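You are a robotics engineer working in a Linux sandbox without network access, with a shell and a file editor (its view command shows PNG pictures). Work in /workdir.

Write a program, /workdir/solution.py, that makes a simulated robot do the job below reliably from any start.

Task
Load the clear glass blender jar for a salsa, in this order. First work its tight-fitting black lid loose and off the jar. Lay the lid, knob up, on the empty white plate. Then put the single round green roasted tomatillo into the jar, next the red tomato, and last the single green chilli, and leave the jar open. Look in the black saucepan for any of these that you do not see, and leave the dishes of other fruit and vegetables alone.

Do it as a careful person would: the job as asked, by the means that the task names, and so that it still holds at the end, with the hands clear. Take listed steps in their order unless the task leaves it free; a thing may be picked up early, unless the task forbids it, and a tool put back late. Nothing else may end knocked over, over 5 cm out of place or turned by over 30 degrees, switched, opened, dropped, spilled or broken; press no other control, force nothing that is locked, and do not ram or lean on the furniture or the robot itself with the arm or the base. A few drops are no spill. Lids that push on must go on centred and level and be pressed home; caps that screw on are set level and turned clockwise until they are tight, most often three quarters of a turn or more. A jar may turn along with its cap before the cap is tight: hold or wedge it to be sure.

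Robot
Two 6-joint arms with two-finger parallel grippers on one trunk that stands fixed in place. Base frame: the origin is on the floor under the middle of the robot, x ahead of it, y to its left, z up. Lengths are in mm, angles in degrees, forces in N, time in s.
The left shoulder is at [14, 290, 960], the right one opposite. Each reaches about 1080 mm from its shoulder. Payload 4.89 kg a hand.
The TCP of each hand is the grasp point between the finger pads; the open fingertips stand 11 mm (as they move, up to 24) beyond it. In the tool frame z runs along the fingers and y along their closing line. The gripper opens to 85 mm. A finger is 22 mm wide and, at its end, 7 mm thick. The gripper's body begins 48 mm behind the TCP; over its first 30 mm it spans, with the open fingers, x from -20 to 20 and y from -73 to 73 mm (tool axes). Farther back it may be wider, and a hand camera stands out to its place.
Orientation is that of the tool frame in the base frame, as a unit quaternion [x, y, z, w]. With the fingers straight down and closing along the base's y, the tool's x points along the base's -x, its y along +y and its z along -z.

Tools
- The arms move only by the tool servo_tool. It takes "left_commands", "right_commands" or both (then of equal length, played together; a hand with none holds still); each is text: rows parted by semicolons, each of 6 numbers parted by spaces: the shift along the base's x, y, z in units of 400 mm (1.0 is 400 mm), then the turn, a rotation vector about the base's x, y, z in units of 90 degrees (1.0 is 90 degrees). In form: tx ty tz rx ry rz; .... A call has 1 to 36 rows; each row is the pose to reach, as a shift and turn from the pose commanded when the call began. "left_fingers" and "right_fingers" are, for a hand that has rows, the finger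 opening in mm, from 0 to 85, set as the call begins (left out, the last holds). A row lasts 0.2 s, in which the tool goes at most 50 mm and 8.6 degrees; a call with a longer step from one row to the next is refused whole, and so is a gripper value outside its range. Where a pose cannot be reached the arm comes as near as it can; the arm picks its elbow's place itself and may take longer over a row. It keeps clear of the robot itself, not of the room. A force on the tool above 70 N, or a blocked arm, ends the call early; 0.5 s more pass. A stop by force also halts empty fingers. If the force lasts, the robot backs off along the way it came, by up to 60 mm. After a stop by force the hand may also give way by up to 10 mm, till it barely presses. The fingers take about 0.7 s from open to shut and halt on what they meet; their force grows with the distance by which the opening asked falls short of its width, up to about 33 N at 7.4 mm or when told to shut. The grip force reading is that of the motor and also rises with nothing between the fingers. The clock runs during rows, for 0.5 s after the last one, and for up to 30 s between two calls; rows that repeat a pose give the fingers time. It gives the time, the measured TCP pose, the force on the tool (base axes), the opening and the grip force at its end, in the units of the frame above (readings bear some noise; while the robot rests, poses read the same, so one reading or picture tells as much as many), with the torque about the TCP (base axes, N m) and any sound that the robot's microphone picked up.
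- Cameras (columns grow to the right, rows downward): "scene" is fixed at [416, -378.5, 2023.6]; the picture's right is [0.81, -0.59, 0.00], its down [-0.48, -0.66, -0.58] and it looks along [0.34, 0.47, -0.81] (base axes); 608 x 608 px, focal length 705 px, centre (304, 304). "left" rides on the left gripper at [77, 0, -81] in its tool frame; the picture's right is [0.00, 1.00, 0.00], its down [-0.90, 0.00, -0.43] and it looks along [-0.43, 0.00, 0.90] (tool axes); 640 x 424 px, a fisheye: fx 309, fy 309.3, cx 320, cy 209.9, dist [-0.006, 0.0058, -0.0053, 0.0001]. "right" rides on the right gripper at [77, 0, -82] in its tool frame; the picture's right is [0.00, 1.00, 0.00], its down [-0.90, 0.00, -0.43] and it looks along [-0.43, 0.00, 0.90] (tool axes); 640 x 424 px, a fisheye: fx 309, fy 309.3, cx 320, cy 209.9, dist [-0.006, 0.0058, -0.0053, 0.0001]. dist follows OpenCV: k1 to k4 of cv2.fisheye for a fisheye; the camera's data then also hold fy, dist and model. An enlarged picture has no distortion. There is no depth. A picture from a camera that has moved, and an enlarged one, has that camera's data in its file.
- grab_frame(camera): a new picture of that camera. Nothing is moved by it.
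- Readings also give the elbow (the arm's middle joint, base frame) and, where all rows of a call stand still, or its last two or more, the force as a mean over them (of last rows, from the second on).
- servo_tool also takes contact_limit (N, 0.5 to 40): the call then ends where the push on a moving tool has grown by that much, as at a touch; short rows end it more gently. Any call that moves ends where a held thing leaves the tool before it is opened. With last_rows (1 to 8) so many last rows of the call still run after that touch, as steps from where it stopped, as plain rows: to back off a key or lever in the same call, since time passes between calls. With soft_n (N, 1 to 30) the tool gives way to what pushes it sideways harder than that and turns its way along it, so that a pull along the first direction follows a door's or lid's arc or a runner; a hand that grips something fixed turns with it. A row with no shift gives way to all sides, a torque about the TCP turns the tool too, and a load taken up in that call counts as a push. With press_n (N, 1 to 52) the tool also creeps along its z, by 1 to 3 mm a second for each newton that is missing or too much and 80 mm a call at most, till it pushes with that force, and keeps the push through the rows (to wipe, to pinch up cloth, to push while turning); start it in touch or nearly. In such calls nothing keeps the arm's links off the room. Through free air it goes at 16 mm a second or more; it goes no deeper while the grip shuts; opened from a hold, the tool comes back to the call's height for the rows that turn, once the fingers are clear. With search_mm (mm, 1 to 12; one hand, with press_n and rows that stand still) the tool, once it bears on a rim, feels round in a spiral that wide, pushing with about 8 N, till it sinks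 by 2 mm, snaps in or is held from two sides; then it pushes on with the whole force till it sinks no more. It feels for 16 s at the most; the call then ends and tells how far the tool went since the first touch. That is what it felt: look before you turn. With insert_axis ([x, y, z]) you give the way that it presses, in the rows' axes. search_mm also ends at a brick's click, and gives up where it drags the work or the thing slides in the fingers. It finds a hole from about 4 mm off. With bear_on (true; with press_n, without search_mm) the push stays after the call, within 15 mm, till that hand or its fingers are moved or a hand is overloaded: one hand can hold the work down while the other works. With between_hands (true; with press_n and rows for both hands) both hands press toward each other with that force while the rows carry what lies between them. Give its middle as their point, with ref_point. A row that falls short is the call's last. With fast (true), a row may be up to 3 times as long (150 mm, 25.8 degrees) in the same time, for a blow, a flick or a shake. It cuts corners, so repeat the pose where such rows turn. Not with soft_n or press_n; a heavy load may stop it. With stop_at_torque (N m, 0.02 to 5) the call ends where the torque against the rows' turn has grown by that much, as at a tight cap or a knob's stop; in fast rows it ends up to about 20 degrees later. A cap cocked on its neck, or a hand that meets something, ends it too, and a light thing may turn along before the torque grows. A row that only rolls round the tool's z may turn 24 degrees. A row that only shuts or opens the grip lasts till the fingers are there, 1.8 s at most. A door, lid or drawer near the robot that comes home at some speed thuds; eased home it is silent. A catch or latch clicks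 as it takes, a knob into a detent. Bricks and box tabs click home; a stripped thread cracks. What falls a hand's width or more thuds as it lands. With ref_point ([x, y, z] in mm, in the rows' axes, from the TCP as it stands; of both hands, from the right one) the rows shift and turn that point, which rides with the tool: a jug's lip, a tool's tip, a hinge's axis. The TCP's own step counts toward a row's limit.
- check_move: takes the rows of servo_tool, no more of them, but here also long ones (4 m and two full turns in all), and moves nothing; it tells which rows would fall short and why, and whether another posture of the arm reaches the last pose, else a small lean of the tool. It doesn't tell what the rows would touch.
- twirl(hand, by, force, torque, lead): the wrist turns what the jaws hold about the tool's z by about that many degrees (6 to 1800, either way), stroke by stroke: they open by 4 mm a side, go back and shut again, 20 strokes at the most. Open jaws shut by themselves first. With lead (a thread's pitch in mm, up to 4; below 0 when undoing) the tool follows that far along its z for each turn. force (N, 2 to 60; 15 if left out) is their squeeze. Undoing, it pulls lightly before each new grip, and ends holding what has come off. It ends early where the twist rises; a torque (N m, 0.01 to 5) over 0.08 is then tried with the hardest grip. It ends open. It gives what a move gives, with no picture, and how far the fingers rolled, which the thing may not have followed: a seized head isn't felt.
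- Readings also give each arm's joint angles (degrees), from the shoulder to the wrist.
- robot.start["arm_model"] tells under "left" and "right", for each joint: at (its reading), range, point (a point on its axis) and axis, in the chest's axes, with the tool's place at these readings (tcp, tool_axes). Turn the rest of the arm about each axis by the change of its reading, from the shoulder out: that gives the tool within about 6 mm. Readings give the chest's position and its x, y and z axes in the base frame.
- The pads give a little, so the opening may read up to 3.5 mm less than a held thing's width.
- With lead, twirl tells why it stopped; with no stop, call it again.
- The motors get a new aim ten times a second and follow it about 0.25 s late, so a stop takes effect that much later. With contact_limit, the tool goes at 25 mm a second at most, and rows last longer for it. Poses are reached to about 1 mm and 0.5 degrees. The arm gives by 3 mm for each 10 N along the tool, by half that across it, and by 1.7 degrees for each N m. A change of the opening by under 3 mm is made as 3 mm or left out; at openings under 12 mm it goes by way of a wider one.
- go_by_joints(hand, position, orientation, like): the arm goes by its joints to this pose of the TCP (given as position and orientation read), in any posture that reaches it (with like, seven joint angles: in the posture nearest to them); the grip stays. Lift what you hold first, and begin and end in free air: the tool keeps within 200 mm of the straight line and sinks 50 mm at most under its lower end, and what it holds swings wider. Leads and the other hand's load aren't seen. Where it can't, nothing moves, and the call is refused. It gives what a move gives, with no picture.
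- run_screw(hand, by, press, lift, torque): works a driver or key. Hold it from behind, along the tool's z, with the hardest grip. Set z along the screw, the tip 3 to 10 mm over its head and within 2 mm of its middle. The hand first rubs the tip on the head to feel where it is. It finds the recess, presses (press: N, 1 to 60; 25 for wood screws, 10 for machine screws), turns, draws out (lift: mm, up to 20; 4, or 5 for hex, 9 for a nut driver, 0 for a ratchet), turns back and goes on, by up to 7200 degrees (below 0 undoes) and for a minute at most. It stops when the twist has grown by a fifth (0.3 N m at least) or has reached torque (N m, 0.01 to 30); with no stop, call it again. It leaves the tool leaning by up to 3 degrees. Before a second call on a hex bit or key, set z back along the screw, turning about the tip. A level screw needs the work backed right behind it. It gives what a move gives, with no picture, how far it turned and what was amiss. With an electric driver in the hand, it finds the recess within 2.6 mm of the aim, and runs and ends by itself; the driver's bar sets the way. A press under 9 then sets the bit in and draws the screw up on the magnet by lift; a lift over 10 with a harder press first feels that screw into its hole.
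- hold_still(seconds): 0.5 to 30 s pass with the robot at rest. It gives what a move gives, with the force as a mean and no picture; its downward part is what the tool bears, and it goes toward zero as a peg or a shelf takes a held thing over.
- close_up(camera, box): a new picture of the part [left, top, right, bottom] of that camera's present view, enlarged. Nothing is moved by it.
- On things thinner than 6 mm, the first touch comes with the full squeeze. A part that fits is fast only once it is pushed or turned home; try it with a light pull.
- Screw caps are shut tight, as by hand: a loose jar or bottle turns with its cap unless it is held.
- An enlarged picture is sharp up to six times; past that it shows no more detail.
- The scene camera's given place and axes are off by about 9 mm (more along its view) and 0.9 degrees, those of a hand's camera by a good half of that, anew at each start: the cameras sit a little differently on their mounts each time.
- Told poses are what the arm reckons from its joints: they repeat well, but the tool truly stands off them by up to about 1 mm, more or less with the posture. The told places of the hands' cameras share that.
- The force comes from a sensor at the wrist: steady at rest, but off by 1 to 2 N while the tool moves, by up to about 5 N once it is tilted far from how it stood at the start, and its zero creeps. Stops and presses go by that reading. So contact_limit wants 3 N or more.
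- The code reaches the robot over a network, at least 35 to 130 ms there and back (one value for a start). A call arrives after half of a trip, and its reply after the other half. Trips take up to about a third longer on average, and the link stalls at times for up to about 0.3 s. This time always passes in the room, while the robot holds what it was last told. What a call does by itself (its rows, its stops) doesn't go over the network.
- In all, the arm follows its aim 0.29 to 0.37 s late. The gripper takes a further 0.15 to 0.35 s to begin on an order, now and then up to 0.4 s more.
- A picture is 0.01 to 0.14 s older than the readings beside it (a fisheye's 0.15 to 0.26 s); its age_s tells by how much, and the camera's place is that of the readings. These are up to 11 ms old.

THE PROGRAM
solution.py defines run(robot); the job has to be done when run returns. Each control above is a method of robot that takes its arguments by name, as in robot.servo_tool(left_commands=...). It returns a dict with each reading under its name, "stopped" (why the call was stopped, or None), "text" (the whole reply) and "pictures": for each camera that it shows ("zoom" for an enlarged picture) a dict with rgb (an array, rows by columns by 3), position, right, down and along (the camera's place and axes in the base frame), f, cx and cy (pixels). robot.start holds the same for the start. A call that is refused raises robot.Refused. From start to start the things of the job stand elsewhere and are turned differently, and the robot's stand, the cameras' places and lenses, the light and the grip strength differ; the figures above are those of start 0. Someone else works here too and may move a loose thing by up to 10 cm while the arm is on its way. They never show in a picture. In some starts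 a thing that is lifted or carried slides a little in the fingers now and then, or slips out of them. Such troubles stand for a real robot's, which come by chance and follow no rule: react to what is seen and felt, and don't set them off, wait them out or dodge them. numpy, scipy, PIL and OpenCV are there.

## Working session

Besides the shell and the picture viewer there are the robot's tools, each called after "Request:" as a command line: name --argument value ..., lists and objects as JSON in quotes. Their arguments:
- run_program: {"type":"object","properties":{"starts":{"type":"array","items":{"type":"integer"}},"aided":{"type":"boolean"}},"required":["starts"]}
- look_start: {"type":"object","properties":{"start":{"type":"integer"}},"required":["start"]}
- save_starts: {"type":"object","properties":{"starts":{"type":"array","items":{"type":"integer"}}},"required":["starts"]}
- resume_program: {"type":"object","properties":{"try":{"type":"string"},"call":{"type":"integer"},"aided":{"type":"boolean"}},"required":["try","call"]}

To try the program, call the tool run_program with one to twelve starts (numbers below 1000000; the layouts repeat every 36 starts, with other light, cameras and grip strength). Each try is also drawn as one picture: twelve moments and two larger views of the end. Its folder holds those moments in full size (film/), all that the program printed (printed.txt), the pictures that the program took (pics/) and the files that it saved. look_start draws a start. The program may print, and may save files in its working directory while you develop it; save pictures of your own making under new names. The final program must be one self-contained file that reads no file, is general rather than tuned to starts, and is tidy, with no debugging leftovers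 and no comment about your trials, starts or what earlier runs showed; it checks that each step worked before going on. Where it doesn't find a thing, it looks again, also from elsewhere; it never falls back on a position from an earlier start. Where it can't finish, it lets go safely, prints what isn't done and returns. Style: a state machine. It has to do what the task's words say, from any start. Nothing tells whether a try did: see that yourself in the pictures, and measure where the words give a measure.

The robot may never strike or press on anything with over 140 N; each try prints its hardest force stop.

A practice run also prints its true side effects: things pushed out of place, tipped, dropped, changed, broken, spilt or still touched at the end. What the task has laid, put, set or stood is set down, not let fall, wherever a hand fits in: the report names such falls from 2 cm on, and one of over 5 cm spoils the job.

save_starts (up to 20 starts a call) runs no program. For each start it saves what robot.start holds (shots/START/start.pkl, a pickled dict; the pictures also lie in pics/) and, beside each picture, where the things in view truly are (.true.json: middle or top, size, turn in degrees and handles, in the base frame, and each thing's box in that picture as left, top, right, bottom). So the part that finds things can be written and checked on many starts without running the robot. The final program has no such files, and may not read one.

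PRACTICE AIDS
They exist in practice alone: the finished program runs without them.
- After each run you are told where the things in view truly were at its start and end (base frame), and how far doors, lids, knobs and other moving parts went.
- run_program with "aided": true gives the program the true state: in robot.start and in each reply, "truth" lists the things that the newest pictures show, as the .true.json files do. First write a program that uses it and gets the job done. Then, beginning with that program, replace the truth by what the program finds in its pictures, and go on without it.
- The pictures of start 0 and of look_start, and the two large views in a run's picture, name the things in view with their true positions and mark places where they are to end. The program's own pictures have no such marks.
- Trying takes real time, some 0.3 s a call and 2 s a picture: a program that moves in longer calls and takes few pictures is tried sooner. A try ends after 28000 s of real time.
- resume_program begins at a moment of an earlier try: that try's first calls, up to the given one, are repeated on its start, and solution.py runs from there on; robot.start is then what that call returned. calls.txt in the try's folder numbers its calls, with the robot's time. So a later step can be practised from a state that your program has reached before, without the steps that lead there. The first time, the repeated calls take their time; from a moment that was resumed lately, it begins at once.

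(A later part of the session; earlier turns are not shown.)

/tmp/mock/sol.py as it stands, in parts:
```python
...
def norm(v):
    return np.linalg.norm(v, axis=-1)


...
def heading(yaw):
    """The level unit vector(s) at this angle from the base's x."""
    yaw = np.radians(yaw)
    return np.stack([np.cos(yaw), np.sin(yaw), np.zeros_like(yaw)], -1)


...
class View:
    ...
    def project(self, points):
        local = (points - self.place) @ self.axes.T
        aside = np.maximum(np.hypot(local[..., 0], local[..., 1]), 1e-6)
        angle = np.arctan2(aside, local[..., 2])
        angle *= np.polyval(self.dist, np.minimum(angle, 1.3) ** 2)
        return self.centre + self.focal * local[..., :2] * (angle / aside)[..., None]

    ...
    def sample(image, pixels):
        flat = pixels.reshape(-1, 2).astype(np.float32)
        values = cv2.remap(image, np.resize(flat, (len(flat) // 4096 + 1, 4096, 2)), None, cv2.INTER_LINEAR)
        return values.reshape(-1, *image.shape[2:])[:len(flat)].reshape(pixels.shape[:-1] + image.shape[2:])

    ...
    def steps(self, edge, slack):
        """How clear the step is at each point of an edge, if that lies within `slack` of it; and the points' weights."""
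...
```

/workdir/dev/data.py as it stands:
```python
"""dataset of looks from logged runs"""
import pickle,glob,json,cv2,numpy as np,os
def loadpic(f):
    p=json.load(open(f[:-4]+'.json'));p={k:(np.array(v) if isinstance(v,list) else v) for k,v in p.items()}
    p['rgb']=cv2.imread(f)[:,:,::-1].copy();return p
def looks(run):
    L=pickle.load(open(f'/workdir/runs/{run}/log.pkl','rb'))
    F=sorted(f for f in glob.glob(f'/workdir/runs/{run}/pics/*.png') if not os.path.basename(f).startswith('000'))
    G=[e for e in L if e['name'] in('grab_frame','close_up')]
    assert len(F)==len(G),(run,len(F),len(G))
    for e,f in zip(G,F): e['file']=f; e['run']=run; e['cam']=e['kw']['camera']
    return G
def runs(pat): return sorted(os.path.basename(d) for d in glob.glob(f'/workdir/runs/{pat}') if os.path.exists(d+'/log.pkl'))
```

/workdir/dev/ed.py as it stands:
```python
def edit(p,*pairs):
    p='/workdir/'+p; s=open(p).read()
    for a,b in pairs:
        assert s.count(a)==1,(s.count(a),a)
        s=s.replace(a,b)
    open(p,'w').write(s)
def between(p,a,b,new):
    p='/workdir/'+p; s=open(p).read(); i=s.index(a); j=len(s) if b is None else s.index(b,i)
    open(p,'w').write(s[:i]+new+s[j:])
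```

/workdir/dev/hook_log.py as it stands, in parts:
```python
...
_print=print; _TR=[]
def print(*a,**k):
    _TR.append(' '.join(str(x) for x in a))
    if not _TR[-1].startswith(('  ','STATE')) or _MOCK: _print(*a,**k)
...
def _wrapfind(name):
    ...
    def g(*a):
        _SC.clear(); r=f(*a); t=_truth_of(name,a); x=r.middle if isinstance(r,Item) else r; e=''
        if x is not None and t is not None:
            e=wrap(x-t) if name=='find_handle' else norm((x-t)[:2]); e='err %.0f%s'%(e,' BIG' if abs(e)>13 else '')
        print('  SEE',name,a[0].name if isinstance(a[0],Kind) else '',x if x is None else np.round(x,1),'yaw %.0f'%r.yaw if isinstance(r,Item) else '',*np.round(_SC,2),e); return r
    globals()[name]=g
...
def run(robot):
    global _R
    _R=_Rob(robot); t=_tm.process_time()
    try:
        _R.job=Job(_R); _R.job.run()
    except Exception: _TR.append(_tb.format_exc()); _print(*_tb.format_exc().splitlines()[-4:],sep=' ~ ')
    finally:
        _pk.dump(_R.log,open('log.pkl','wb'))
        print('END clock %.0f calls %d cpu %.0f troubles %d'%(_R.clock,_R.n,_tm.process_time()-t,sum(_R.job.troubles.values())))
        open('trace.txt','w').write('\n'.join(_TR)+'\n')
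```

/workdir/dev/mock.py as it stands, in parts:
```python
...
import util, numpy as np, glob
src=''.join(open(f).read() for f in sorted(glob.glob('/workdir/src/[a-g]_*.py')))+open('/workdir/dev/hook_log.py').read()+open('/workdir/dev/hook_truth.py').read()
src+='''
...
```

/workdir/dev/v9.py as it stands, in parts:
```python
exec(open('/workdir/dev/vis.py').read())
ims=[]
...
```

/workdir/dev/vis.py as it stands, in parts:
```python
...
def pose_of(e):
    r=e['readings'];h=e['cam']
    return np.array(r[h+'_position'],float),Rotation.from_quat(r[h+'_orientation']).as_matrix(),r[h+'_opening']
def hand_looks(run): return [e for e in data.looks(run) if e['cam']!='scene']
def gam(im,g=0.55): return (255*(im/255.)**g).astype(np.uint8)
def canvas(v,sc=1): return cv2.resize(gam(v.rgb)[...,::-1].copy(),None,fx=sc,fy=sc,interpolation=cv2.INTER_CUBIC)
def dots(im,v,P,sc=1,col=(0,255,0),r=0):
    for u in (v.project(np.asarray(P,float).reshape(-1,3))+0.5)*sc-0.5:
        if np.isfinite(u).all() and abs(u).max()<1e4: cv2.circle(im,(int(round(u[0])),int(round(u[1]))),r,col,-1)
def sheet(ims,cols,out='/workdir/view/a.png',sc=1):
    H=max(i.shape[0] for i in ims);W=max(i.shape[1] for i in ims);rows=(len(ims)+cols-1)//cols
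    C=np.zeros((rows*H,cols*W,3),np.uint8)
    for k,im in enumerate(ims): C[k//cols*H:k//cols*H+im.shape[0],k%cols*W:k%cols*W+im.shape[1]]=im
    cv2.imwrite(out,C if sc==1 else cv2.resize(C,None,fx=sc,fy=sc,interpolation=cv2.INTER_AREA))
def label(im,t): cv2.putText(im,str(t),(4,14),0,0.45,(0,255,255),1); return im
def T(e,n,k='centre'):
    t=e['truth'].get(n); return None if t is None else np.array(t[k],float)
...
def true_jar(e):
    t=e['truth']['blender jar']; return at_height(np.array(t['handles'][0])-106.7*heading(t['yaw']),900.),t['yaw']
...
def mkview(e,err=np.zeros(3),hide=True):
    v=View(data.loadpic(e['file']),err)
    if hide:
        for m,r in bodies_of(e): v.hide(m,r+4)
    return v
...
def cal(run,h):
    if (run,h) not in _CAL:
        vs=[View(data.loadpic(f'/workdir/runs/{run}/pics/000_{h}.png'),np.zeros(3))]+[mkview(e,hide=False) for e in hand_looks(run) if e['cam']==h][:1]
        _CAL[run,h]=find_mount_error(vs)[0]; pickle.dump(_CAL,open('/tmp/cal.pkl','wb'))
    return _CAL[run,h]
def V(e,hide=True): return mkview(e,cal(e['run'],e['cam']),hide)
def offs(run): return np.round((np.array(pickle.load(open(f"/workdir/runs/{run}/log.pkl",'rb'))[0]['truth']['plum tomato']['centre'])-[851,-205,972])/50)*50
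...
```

```bash
cd /workdir && python - <<'E'
exec(open('dev/ed.py').read())
edit('dev/hook_log.py',("x if x is None else np.round(x,1)","x if x is None or name=='is_in_jar' else np.round(x,1)"),("_print(*_tb.format_exc().splitlines()[-4:],sep=' ~ ')","_print(_tb.format_exc().splitlines()[-1][:150])"))
E
cat > dev/see.py <<'E'
"""summary of the SEE lines of runs"""
import sys,glob,re
for d in sorted(sum((glob.glob('/workdir/runs/'+a) for a in sys.argv[1:]),[])):
    out=[]
    for l in open(d+'/trace.txt'):
        if l.startswith('STATE'): out.append('\n  '+l.split()[1].upper() if 0 else '|'+l.split()[1].upper())
        elif l.startswith('  SEE'):
            w=l.split(); n=w[1].replace('find_','').replace('mount_error','m')
            if n=='item': n=w[2][:7]
            sc=re.findall(r' (-?\d\.\d+)(?= err| *$)',l.rstrip()); e=re.search(r'err (-?\d+)( BIG)?',l)
            out.append(n+':'+('NONE' if 'None' in l else w[2] if n=='is_in_jar' else e.group(1)+('!' if e.group(2) else '') if e else '')+('(%s)'%sc[-1].lstrip('0') if sc else ''))
        elif not l.startswith('  '): out.append('<'+l.strip()[:90]+'>')
    print(d.split('/')[-1],' '.join(out))
E
python dev/see.py '018*'; grep -h "STATE\|jar \[" runs/018_start40/trace.txt | cut -c1-200 | grep -v SEE
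```

```text
018_start36 |CALIBRATE m:(.65) m:(.71) |SURVEY corner:(.61) pan:1(.69) plate:2(.83) knob:1(.69) handle:-0(.56) chilli:3(.75) tomato:1(.65) tomatil:3(.57) |TURN_JAR knob:2(.61) knob:5(.57) |TURN_JAR knob:2(.63) knob:2(.58) |PULL_LID jar:3(.69) handle:2(.73) knob:3(.56) |LAY_LID plate:3(.74) knob:2(.54) |TURN_BACK jar:13!(.37) jar:4(.38) jar:14!(.38) jar:5(.39) jar:14!(.38) <Could not turn the jar back: its place is not steady.> |RECOVER |SURVEY pan:1(.72) plate:1(.75) knob:3(.73) jar:2(.6) handle:-0(.73) chilli:7(.71) tomato:2(.63) tomatil:2(.56) |TURN_BACK jar:2(.38) jar:5(.54) |TURN_BACK jar:4(.5) jar:4(.47) jar:2(.61) |PICK pan:3(.66) tomatil:1(.57) |DELIVER jar:2(.62) |PEEK jar:1(.51) <Traceback (most recent call last):> <numpy._core._exceptions._UFuncOutputCastingError: Cannot cast ufunc 'multiply' output from> <> <During handling of the above exception, another exception occurred:> <> <Traceback (most recent call last):> <numpy._core._exceptions._UFuncOutputCastingError: Cannot cast ufunc 'multiply' output from> <> <END clock 222 calls 118 cpu 18 troubles 1>
018_start37 |CALIBRATE m:(.74) m:(.74) |SURVEY corner:(.56) pan:5(.73) plate:4(.61) knob:3(.62) handle:1(.41) chilli:7(.7) tomato:6(.64) tomatil:5(.59) |PULL_LID jar:4(.58) handle:-0(.53) knob:1(.73) |LAY_LID plate:9(.42) knob:2(.6) |PICK pan:2(.6) tomatil:2(.49) |DELIVER jar:2(.45) |PEEK jar:2(.45) <Traceback (most recent call last):> <numpy._core._exceptions._UFuncOutputCastingError: Cannot cast ufunc 'multiply' output from> <> <During handling of the above exception, another exception occurred:> <> <Traceback (most recent call last):> <numpy._core._exceptions._UFuncOutputCastingError: Cannot cast ufunc 'multiply' output from> <> <END clock 112 calls 60 cpu 19 troubles 0>
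018_start38 |CALIBRATE m:(.69) m:(.77) |SURVEY corner:(.64) pan:6(.68) plate:6(.56) knob:4(.56) handle:4(.55) chilli:18!(.68) tomato:4(.61) tomatil:8(.53) |TURN_JAR knob:2(.79) knob:3(.73) |PULL_LID jar:13(.42) handle:1(.53) knob:1(.76) |LAY_LID plate:9(.52) plate:10(.5) knob:2(.63) |TURN_BACK jar:1(.5) jar:3(.44) |PICK pan:2(.68) tomatil:3(.59) |DELIVER jar:2(.55) |PEEK jar:2(.52) <Traceback (most recent call last):> <numpy._core._exceptions._UFuncOutputCastingError: Cannot cast ufunc 'multiply' output from> <> <During handling of the above exception, another exception occurred:> <> <Traceback (most recent call last):> <numpy._core._exceptions._UFuncOutputCastingError: Cannot cast ufunc 'multiply' output from> <> <END clock 161 calls 81 cpu 24 troubles 0>
018_start39 |CALIBRATE m:(.79) m:(.73) |SURVEY corner:(.6) pan:5(.75) plate:1(.57) knob:2(.71) handle:0(.52) chilli:8(.83) tomato:10(.65) tomatil:7(.64) |SLIDE_JAR knob:0(.78) knob:0(.76) |PICK chilli:7(.77) chilli:8(.75) |SET_DOWN |SLIDE_JAR knob:1(.82) knob:0(.81) |PULL_LID jar:7(.49) handle:1(.46) knob:1(.77) |LAY_LID plate:6(.62) plate:7(.64) knob:4(.65) |PICK pan:2(.7) tomatil:2(.65) |DELIVER jar:3(.54) |PEEK jar:1(.49) <Traceback (most recent call last):> <numpy._core._exceptions._UFuncOutputCastingError: Cannot cast ufunc 'multiply' output from> <> <During handling of the above exception, another exception occurred:> <> <Traceback (most recent call last):> <numpy._core._exceptions._UFuncOutputCastingError: Cannot cast ufunc 'multiply' output from> <> <END clock 204 calls 99 cpu 17 troubles 0>
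018_start40 |CALIBRATE m:(.65) m:(.76) |SURVEY corner:(.57) pan:2(.7) plate:10(.79) knob:2(.82) handle:0(.47) chilli:13(.78) tomato:2(.64) tomatil:2(.56) |TURN_JAR knob:1(.78) knob:2(.71) |PULL_LID jar:3(.57) handle:-0(.6) knob:3(.78) |LAY_LID plate:5(.69) plate:3(.73) knob:1(.63) |TURN_BACK jar:3(.45) jar:4(.51) |PICK pan:3(.68) tomatil:1(.61) |DELIVER jar:7(.35) jar:1(.39) |PEEK jar:1(.47) <Traceback (most recent call last):> <numpy._core._exceptions._UFuncOutputCastingError: Cannot cast ufunc 'multiply' output from> <> <During handling of the above exception, another exception occurred:> <> <Traceback (most recent call last):> <numpy._core._exceptions._UFuncOutputCastingError: Cannot cast ufunc 'multiply' output from> <> <END clock 169 calls 85 cpu 19 troubles 0>
018_start42 |CALIBRATE m:(.69) m:(.71) |SURVEY corner:(.74) pan:2(.72) plate:6(.82) knob:6(.7) handle:-0(.55) chilli:2(.78) tomato:3(.65) tomatil:0(.66) |TURN_JAR knob:1(.64) knob:4(.51) |PULL_LID jar:2(.59) handle:-1(.61) knob:1(.73) |LAY_LID plate:5(.7) knob:1(.63) |TURN_BACK jar:27!(.3) jar:6(.35) jar:22!(.33) jar:6(.37) jar:23!(.33) <Could not turn the jar back: its place is not steady.> |RECOVER |SURVEY pan:2(.72) plate:4(.67) knob:5(.72) jar:6(.61) handle:-1(.59) chilli:2(.75) tomato:4(.64) tomatil:1(.57) |TURN_BACK jar:24!(.34) jar:18!(.31) jar:2(.62) |PICK pan:1(.69) tomatil:0(.58) |DELIVER jar:1(.68) |PEEK jar:0(.43) <Traceback (most recent call last):> <numpy._core._exceptions._UFuncOutputCastingError: Cannot cast ufunc 'multiply' output from> <> <During handling of the above exception, another exception occurred:> <> <Traceback (most recent call last):> <numpy._core._exceptions._UFuncOutputCastingError: Cannot cast ufunc 'multiply' output from> <> <END clock 188 calls 99 cpu 20 troubles 1>
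018_start46 |CALIBRATE m:(.71) m:(.72) |SURVEY corner:(.58) pan:3(.72) plate:1(.52) knob:3(.66) handle:-2(.67) chilli:4(.77) tomato:3(.57) tomatil:3(.56) |SLIDE_JAR |PULL_LID jar:17!(.38) handle:-1(.61) jar:11(.36) handle:-1(.68) knob:1(.72) knob:1(.7) |LAY_LID plate:3(.66) knob:2(.72) |PICK pan:3(.65) tomatil:4(.51) pan:3(.66) tomatil:3(.5) |DELIVER jar:3(.45) |PEEK jar:2(.43) <Traceback (most recent call last):> <numpy._core._exceptions._UFuncOutputCastingError: Cannot cast ufunc 'multiply' output from> <> <During handling of the above exception, another exception occurred:> <> <Traceback (most recent call last):> <numpy._core._exceptions._UFuncOutputCastingError: Cannot cast ufunc 'multiply' output from> <> <END clock 116 calls 61 cpu 20 troubles 0>
018_start47 |CALIBRATE m:(.73) m:(.78) |SURVEY corner:(.51) pan:2(.72) plate:6(.79) knob:5(.72) handle:0(.66) chilli:13!(.81) tomato:3(.63) tomatil:4(.61) |SLIDE_JAR knob:1(.75) knob:2(.73) |PICK chilli:13!(.73) chilli:14!(.74) |SET_DOWN |SLIDE_JAR knob:2(.75) knob:1(.77) |PULL_LID jar:29!(.45) handle:-1(.59) jar:23!(.45) handle:-2(.58) knob:1(.76) knob:1(.75) |LAY_LID plate:8(.62) knob:4(.69) |PICK pan:4(.66) tomatil:1(.51) pan:1(.65) tomatil:2(.49) |DELIVER jar:2(.47) |PEEK jar:2(.53) <Traceback (most recent call last):> <numpy._core._exceptions._UFuncOutputCastingError: Cannot cast ufunc 'multiply' output from> <> <During handling of the above exception, another exception occurred:> <> <Traceback (most recent call last):> <numpy._core._exceptions._UFuncOutputCastingError: Cannot cast ufunc 'multiply' output from> <> <END clock 212 calls 104 cpu 26 troubles 0>
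STATE calibrate t=0
STATE survey t=10
STATE turn_jar t=17
  #22 43.8 l rows20  [851.1, 302.3, 1178.9] F [1.7, -1.6, 0.6] op 38.7 27.6   | jar [849, 275, 1018] y-100 t0 lid [853, 298, 1150] y-100 t0
STATE pull_lid t=47
STATE lay_lid t=80
STATE turn_back t=98
  #59 111.1 l rows1 {'left_fingers': 0.0} [806.8, 352.5, 1133.1] F [2.2, -1.4, 0.6] op 3.8 25.4   | jar [853, 280, 1018] y-95 t0
  #60 115.8 l rows20  [795.0, 258.0, 1133.1] F [-0.8, 0.1, 0.1] op 3.8 25.9   | jar [870, 301, 1017] y-8 t0
  #63 grab_frame left | jar [874, 298, 1017] y-8 t0
STATE pick t=119
  #64 125.3 l rows20 {'left_fingers': 85.0} [500.6, 470.2, 1340.6] F [1.0, -0.1, 0.2] op 85.1 0.1   | jar [922, 262, 1017] y-7 t0
STATE deliver t=143
STATE peek t=157
    print('STATE',name,'t=%.0f'%_R.clock); _R.state=name; return f(self,*a,**k)
```

```bash
cd /workdir && python - <<'E'
exec(open('dev/ed.py').read())
edit('dev/vis.py',("def V(e,hide=True): return mkview(e,cal(e['run'],e['cam']),hide)","def V(e,hide=True): return mkview(e,e['errors'][e['cam']] if 'errors' in e else cal(e['run'],e['cam']),hide)"),
("if e['cam']!='scene']","if e['cam']!='scene' and 'why' in e]"))
E
cat > /tmp/t.py <<'E'
exec(open('/workdir/dev/vis.py').read())
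ims=[]
for run,why,k in (('018_start36','measure_jar',0),('018_start42','measure_jar',0),('018_start42','measure_jar',1),('018_start46','measure_handle',0),('018_start47','measure_handle',0),('018_start38','measure_handle',0)):
    e=[e for e in hand_looks(run) if e['why']==why][k]
    v=V(e); im=canvas(v,1.1); j,h=true_jar(e)
    for E in (open_jar_outline if why=='measure_jar' else shut_jar_outline)(v,j[None]):
        st,w=v.steps(E,2.)
        for p,s,ww,w0 in zip(E.points[0],st[0],w[0],np.broadcast_to(E.weight,st.shape)[0]):
            if w0>0: dots(im,v,p,1.1,(255,0,0) if ww==0 else (0,255,0) if s>0.4 else (0,255,255) if s>0 else (0,0,255),1)
    ims.append(label(im,run+str((v.place-j).round())+str(e['errors'][e['cam']].round(1))))
sheet(ims,2)
E
python /tmp/t.py
```

```text
(no output)
```

View /workdir/view/a.png

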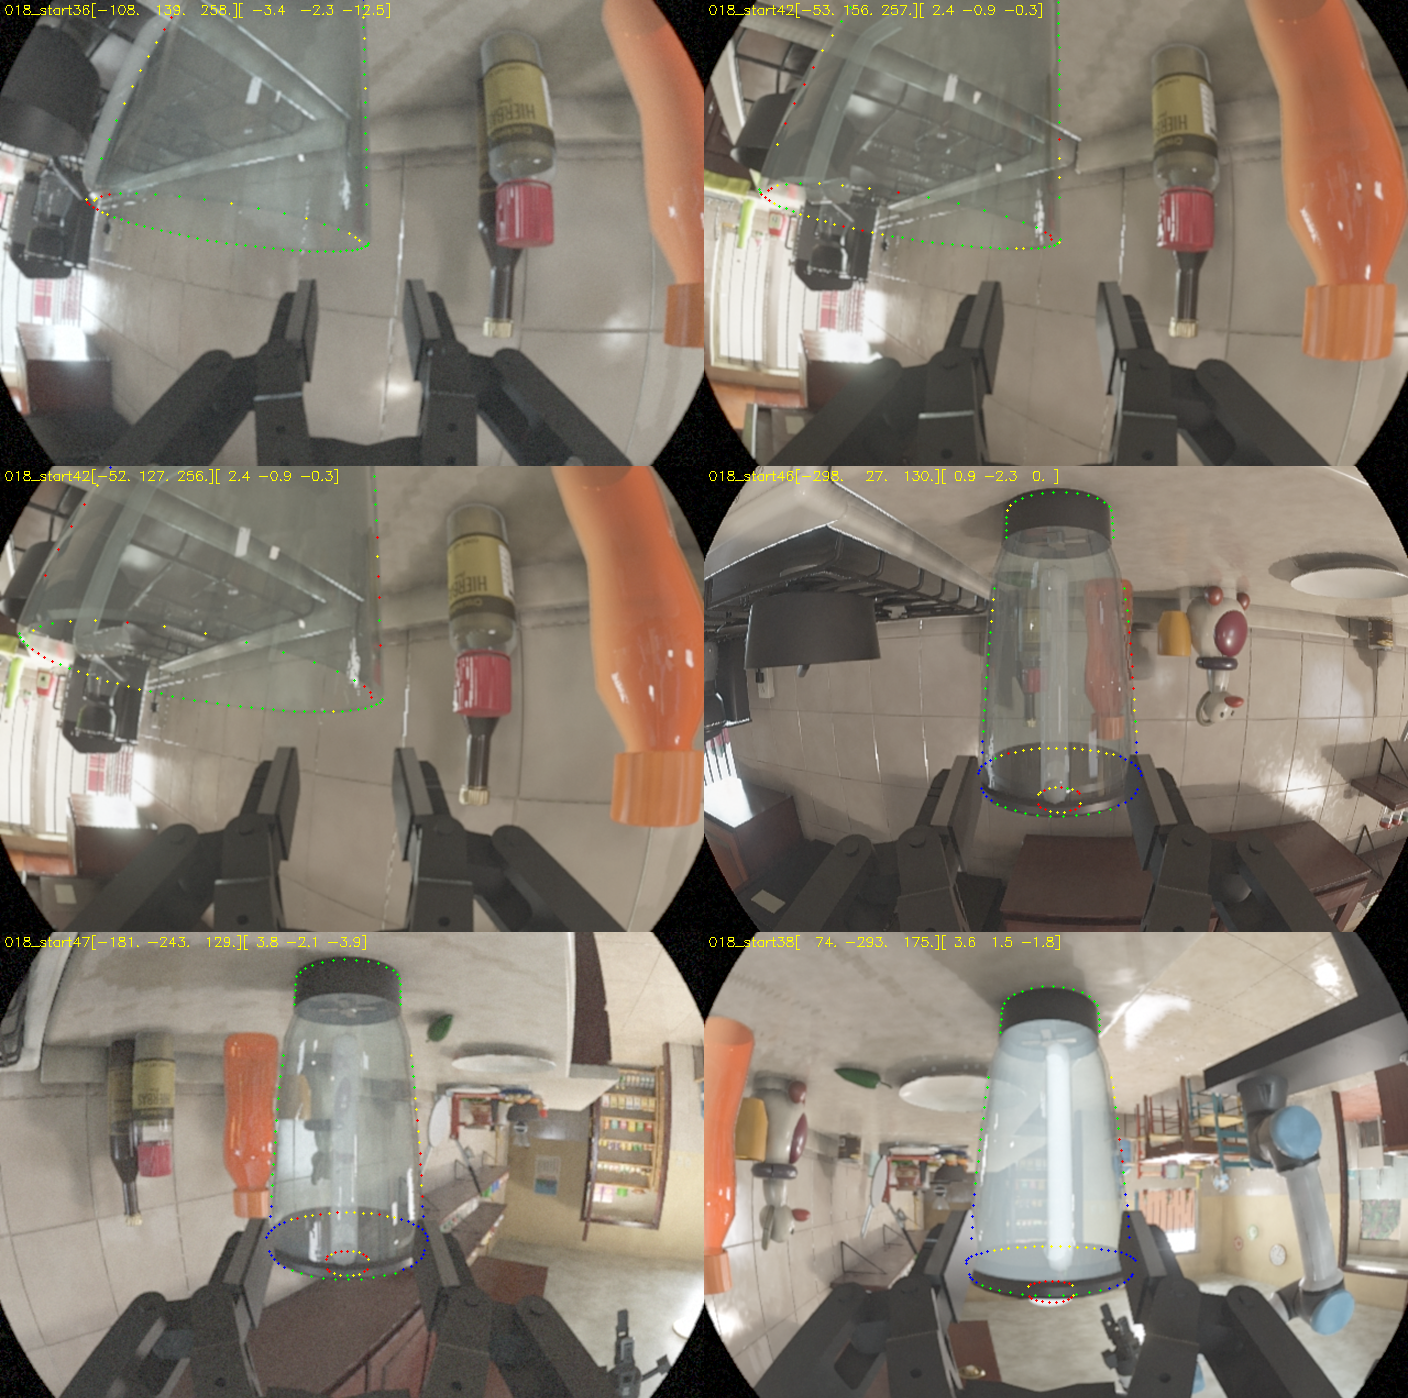

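```bash
cd /workdir && cat > /tmp/t.py <<'E'
exec(open('/workdir/dev/vis.py').read())
ims=[]
for run in data.runs('016*')+['018_start39','018_start47']:
    for e in hand_looks(run):
        if e['why']=='measure_item' and e['cam']=='left' and norm(pose_of(e)[0]-T(e,'jalapeno chilli'))<140:
            v=V(e); c=T(e,'jalapeno chilli'); y=e['truth']['jalapeno chilli']['yaw']; sc=3
            A,B=np.meshgrid(np.arange(-60,60,1/sc),np.arange(30,-30,-1/sc))
            im=gam(v.sample(v.rgb,v.project(c+A[...,None]*heading(y)+B[...,None]*heading(y+90))).clip(0,255))[...,::-1].copy()
            im[::4,::30]=(0,255,255); im[::30,::4]=(0,255,255); cv2.circle(im,(180,90),2,(0,0,255),-1)
            ims.append(label(im,run+str((v.place-c).round())))
print(e['truth']['jalapeno chilli'])
sheet(ims,4)
ims=[]
for run in data.runs('018*'):
    e=hand_looks(run)[-1]; ims.append(label(canvas(V(e))[20:330,160:480].copy(),run))
sheet(ims,4,'/workdir/view/b.png')
E
python /tmp/t.py; grep -h -A8 "find_item chilli.*err 1[34]" runs/018_start47/trace.txt | grep fingers | cut -c1-150; grep -h "fingers': [23][0-9]\." runs/018_start39/trace.txt | cut -c1-150 | head -5
```

```text
{'name': 'jalapeno chilli', 'centre': [820.0, 345.0, 911.0], 'size': [75.0, 28.0, 26.0], 'yaw': -123.0, 'tilt': 6, 'foot_top_z': [894.0, 928.0]}
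  #17 30.7 r rows10 {'right_fingers': 85.0} [500.1, -449.5, 1339.8] F [0.8, -0.8, 0.7] op 85.1 0.1  
  #18 33.6 l rows9 {'left_fingers': 85.0} [806.1, 194.5, 1252.4] F [-1.6, 1.5, -0.2] op 85.1 0.0  
  #32 60.3 l rows3 {'left_fingers': 56.0} [997.9, 215.3, 1004.8] F [-1.8, 1.4, -0.3] op 56.1 0.0  
  #35 66.7 l rows1 {'left_fingers': 32.3} [1049.1, 204.6, 930.6] F [-1.8, 1.8, -0.2] op 32.3 0.0  
  #36 68.4 l rows1 {'left_fingers': 29.299999999999997} [1049.1, 204.6, 930.6] F [-1.8, 1.6, -0.1] op 29.3 0.0  
  #37 70.0 l rows1 {'left_fingers': 26.299999999999997} [1049.1, 204.6, 930.7] F [-1.9, 1.9, -0.2] op 27.5 3.5  
  #38 71.9 l rows1 {'left_fingers': 23.299999999999997} [1049.1, 204.6, 930.6] F [-1.4, 2.0, -0.4] op 27.3 15.8  
  #33 66.1 l rows1 {'left_fingers': 32.3} [1074.0, 180.4, 925.2] F [-2.8, 3.1, 0.3] op 32.6 0.1  
  #34 67.6 l rows1 {'left_fingers': 29.299999999999997} [1074.0, 180.4, 925.2] F [-3.0, 3.0, 0.1] op 29.4 0.1  
  #35 69.2 l rows1 {'left_fingers': 26.299999999999997} [1074.0, 180.4, 925.2] F [-2.9, 3.2, 0.0] op 26.9 0.2  
  #36 70.7 l rows1 {'left_fingers': 23.299999999999997} [1074.0, 180.4, 925.2] F [-3.1, 3.2, 0.3] op 25.9 10.5  
  #41 82.1 l rows1 {'left_fingers': 39.9} [752.3, 644.5, 925.6] F [-2.2, 3.0, -0.1] op 39.7 0.1  
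```

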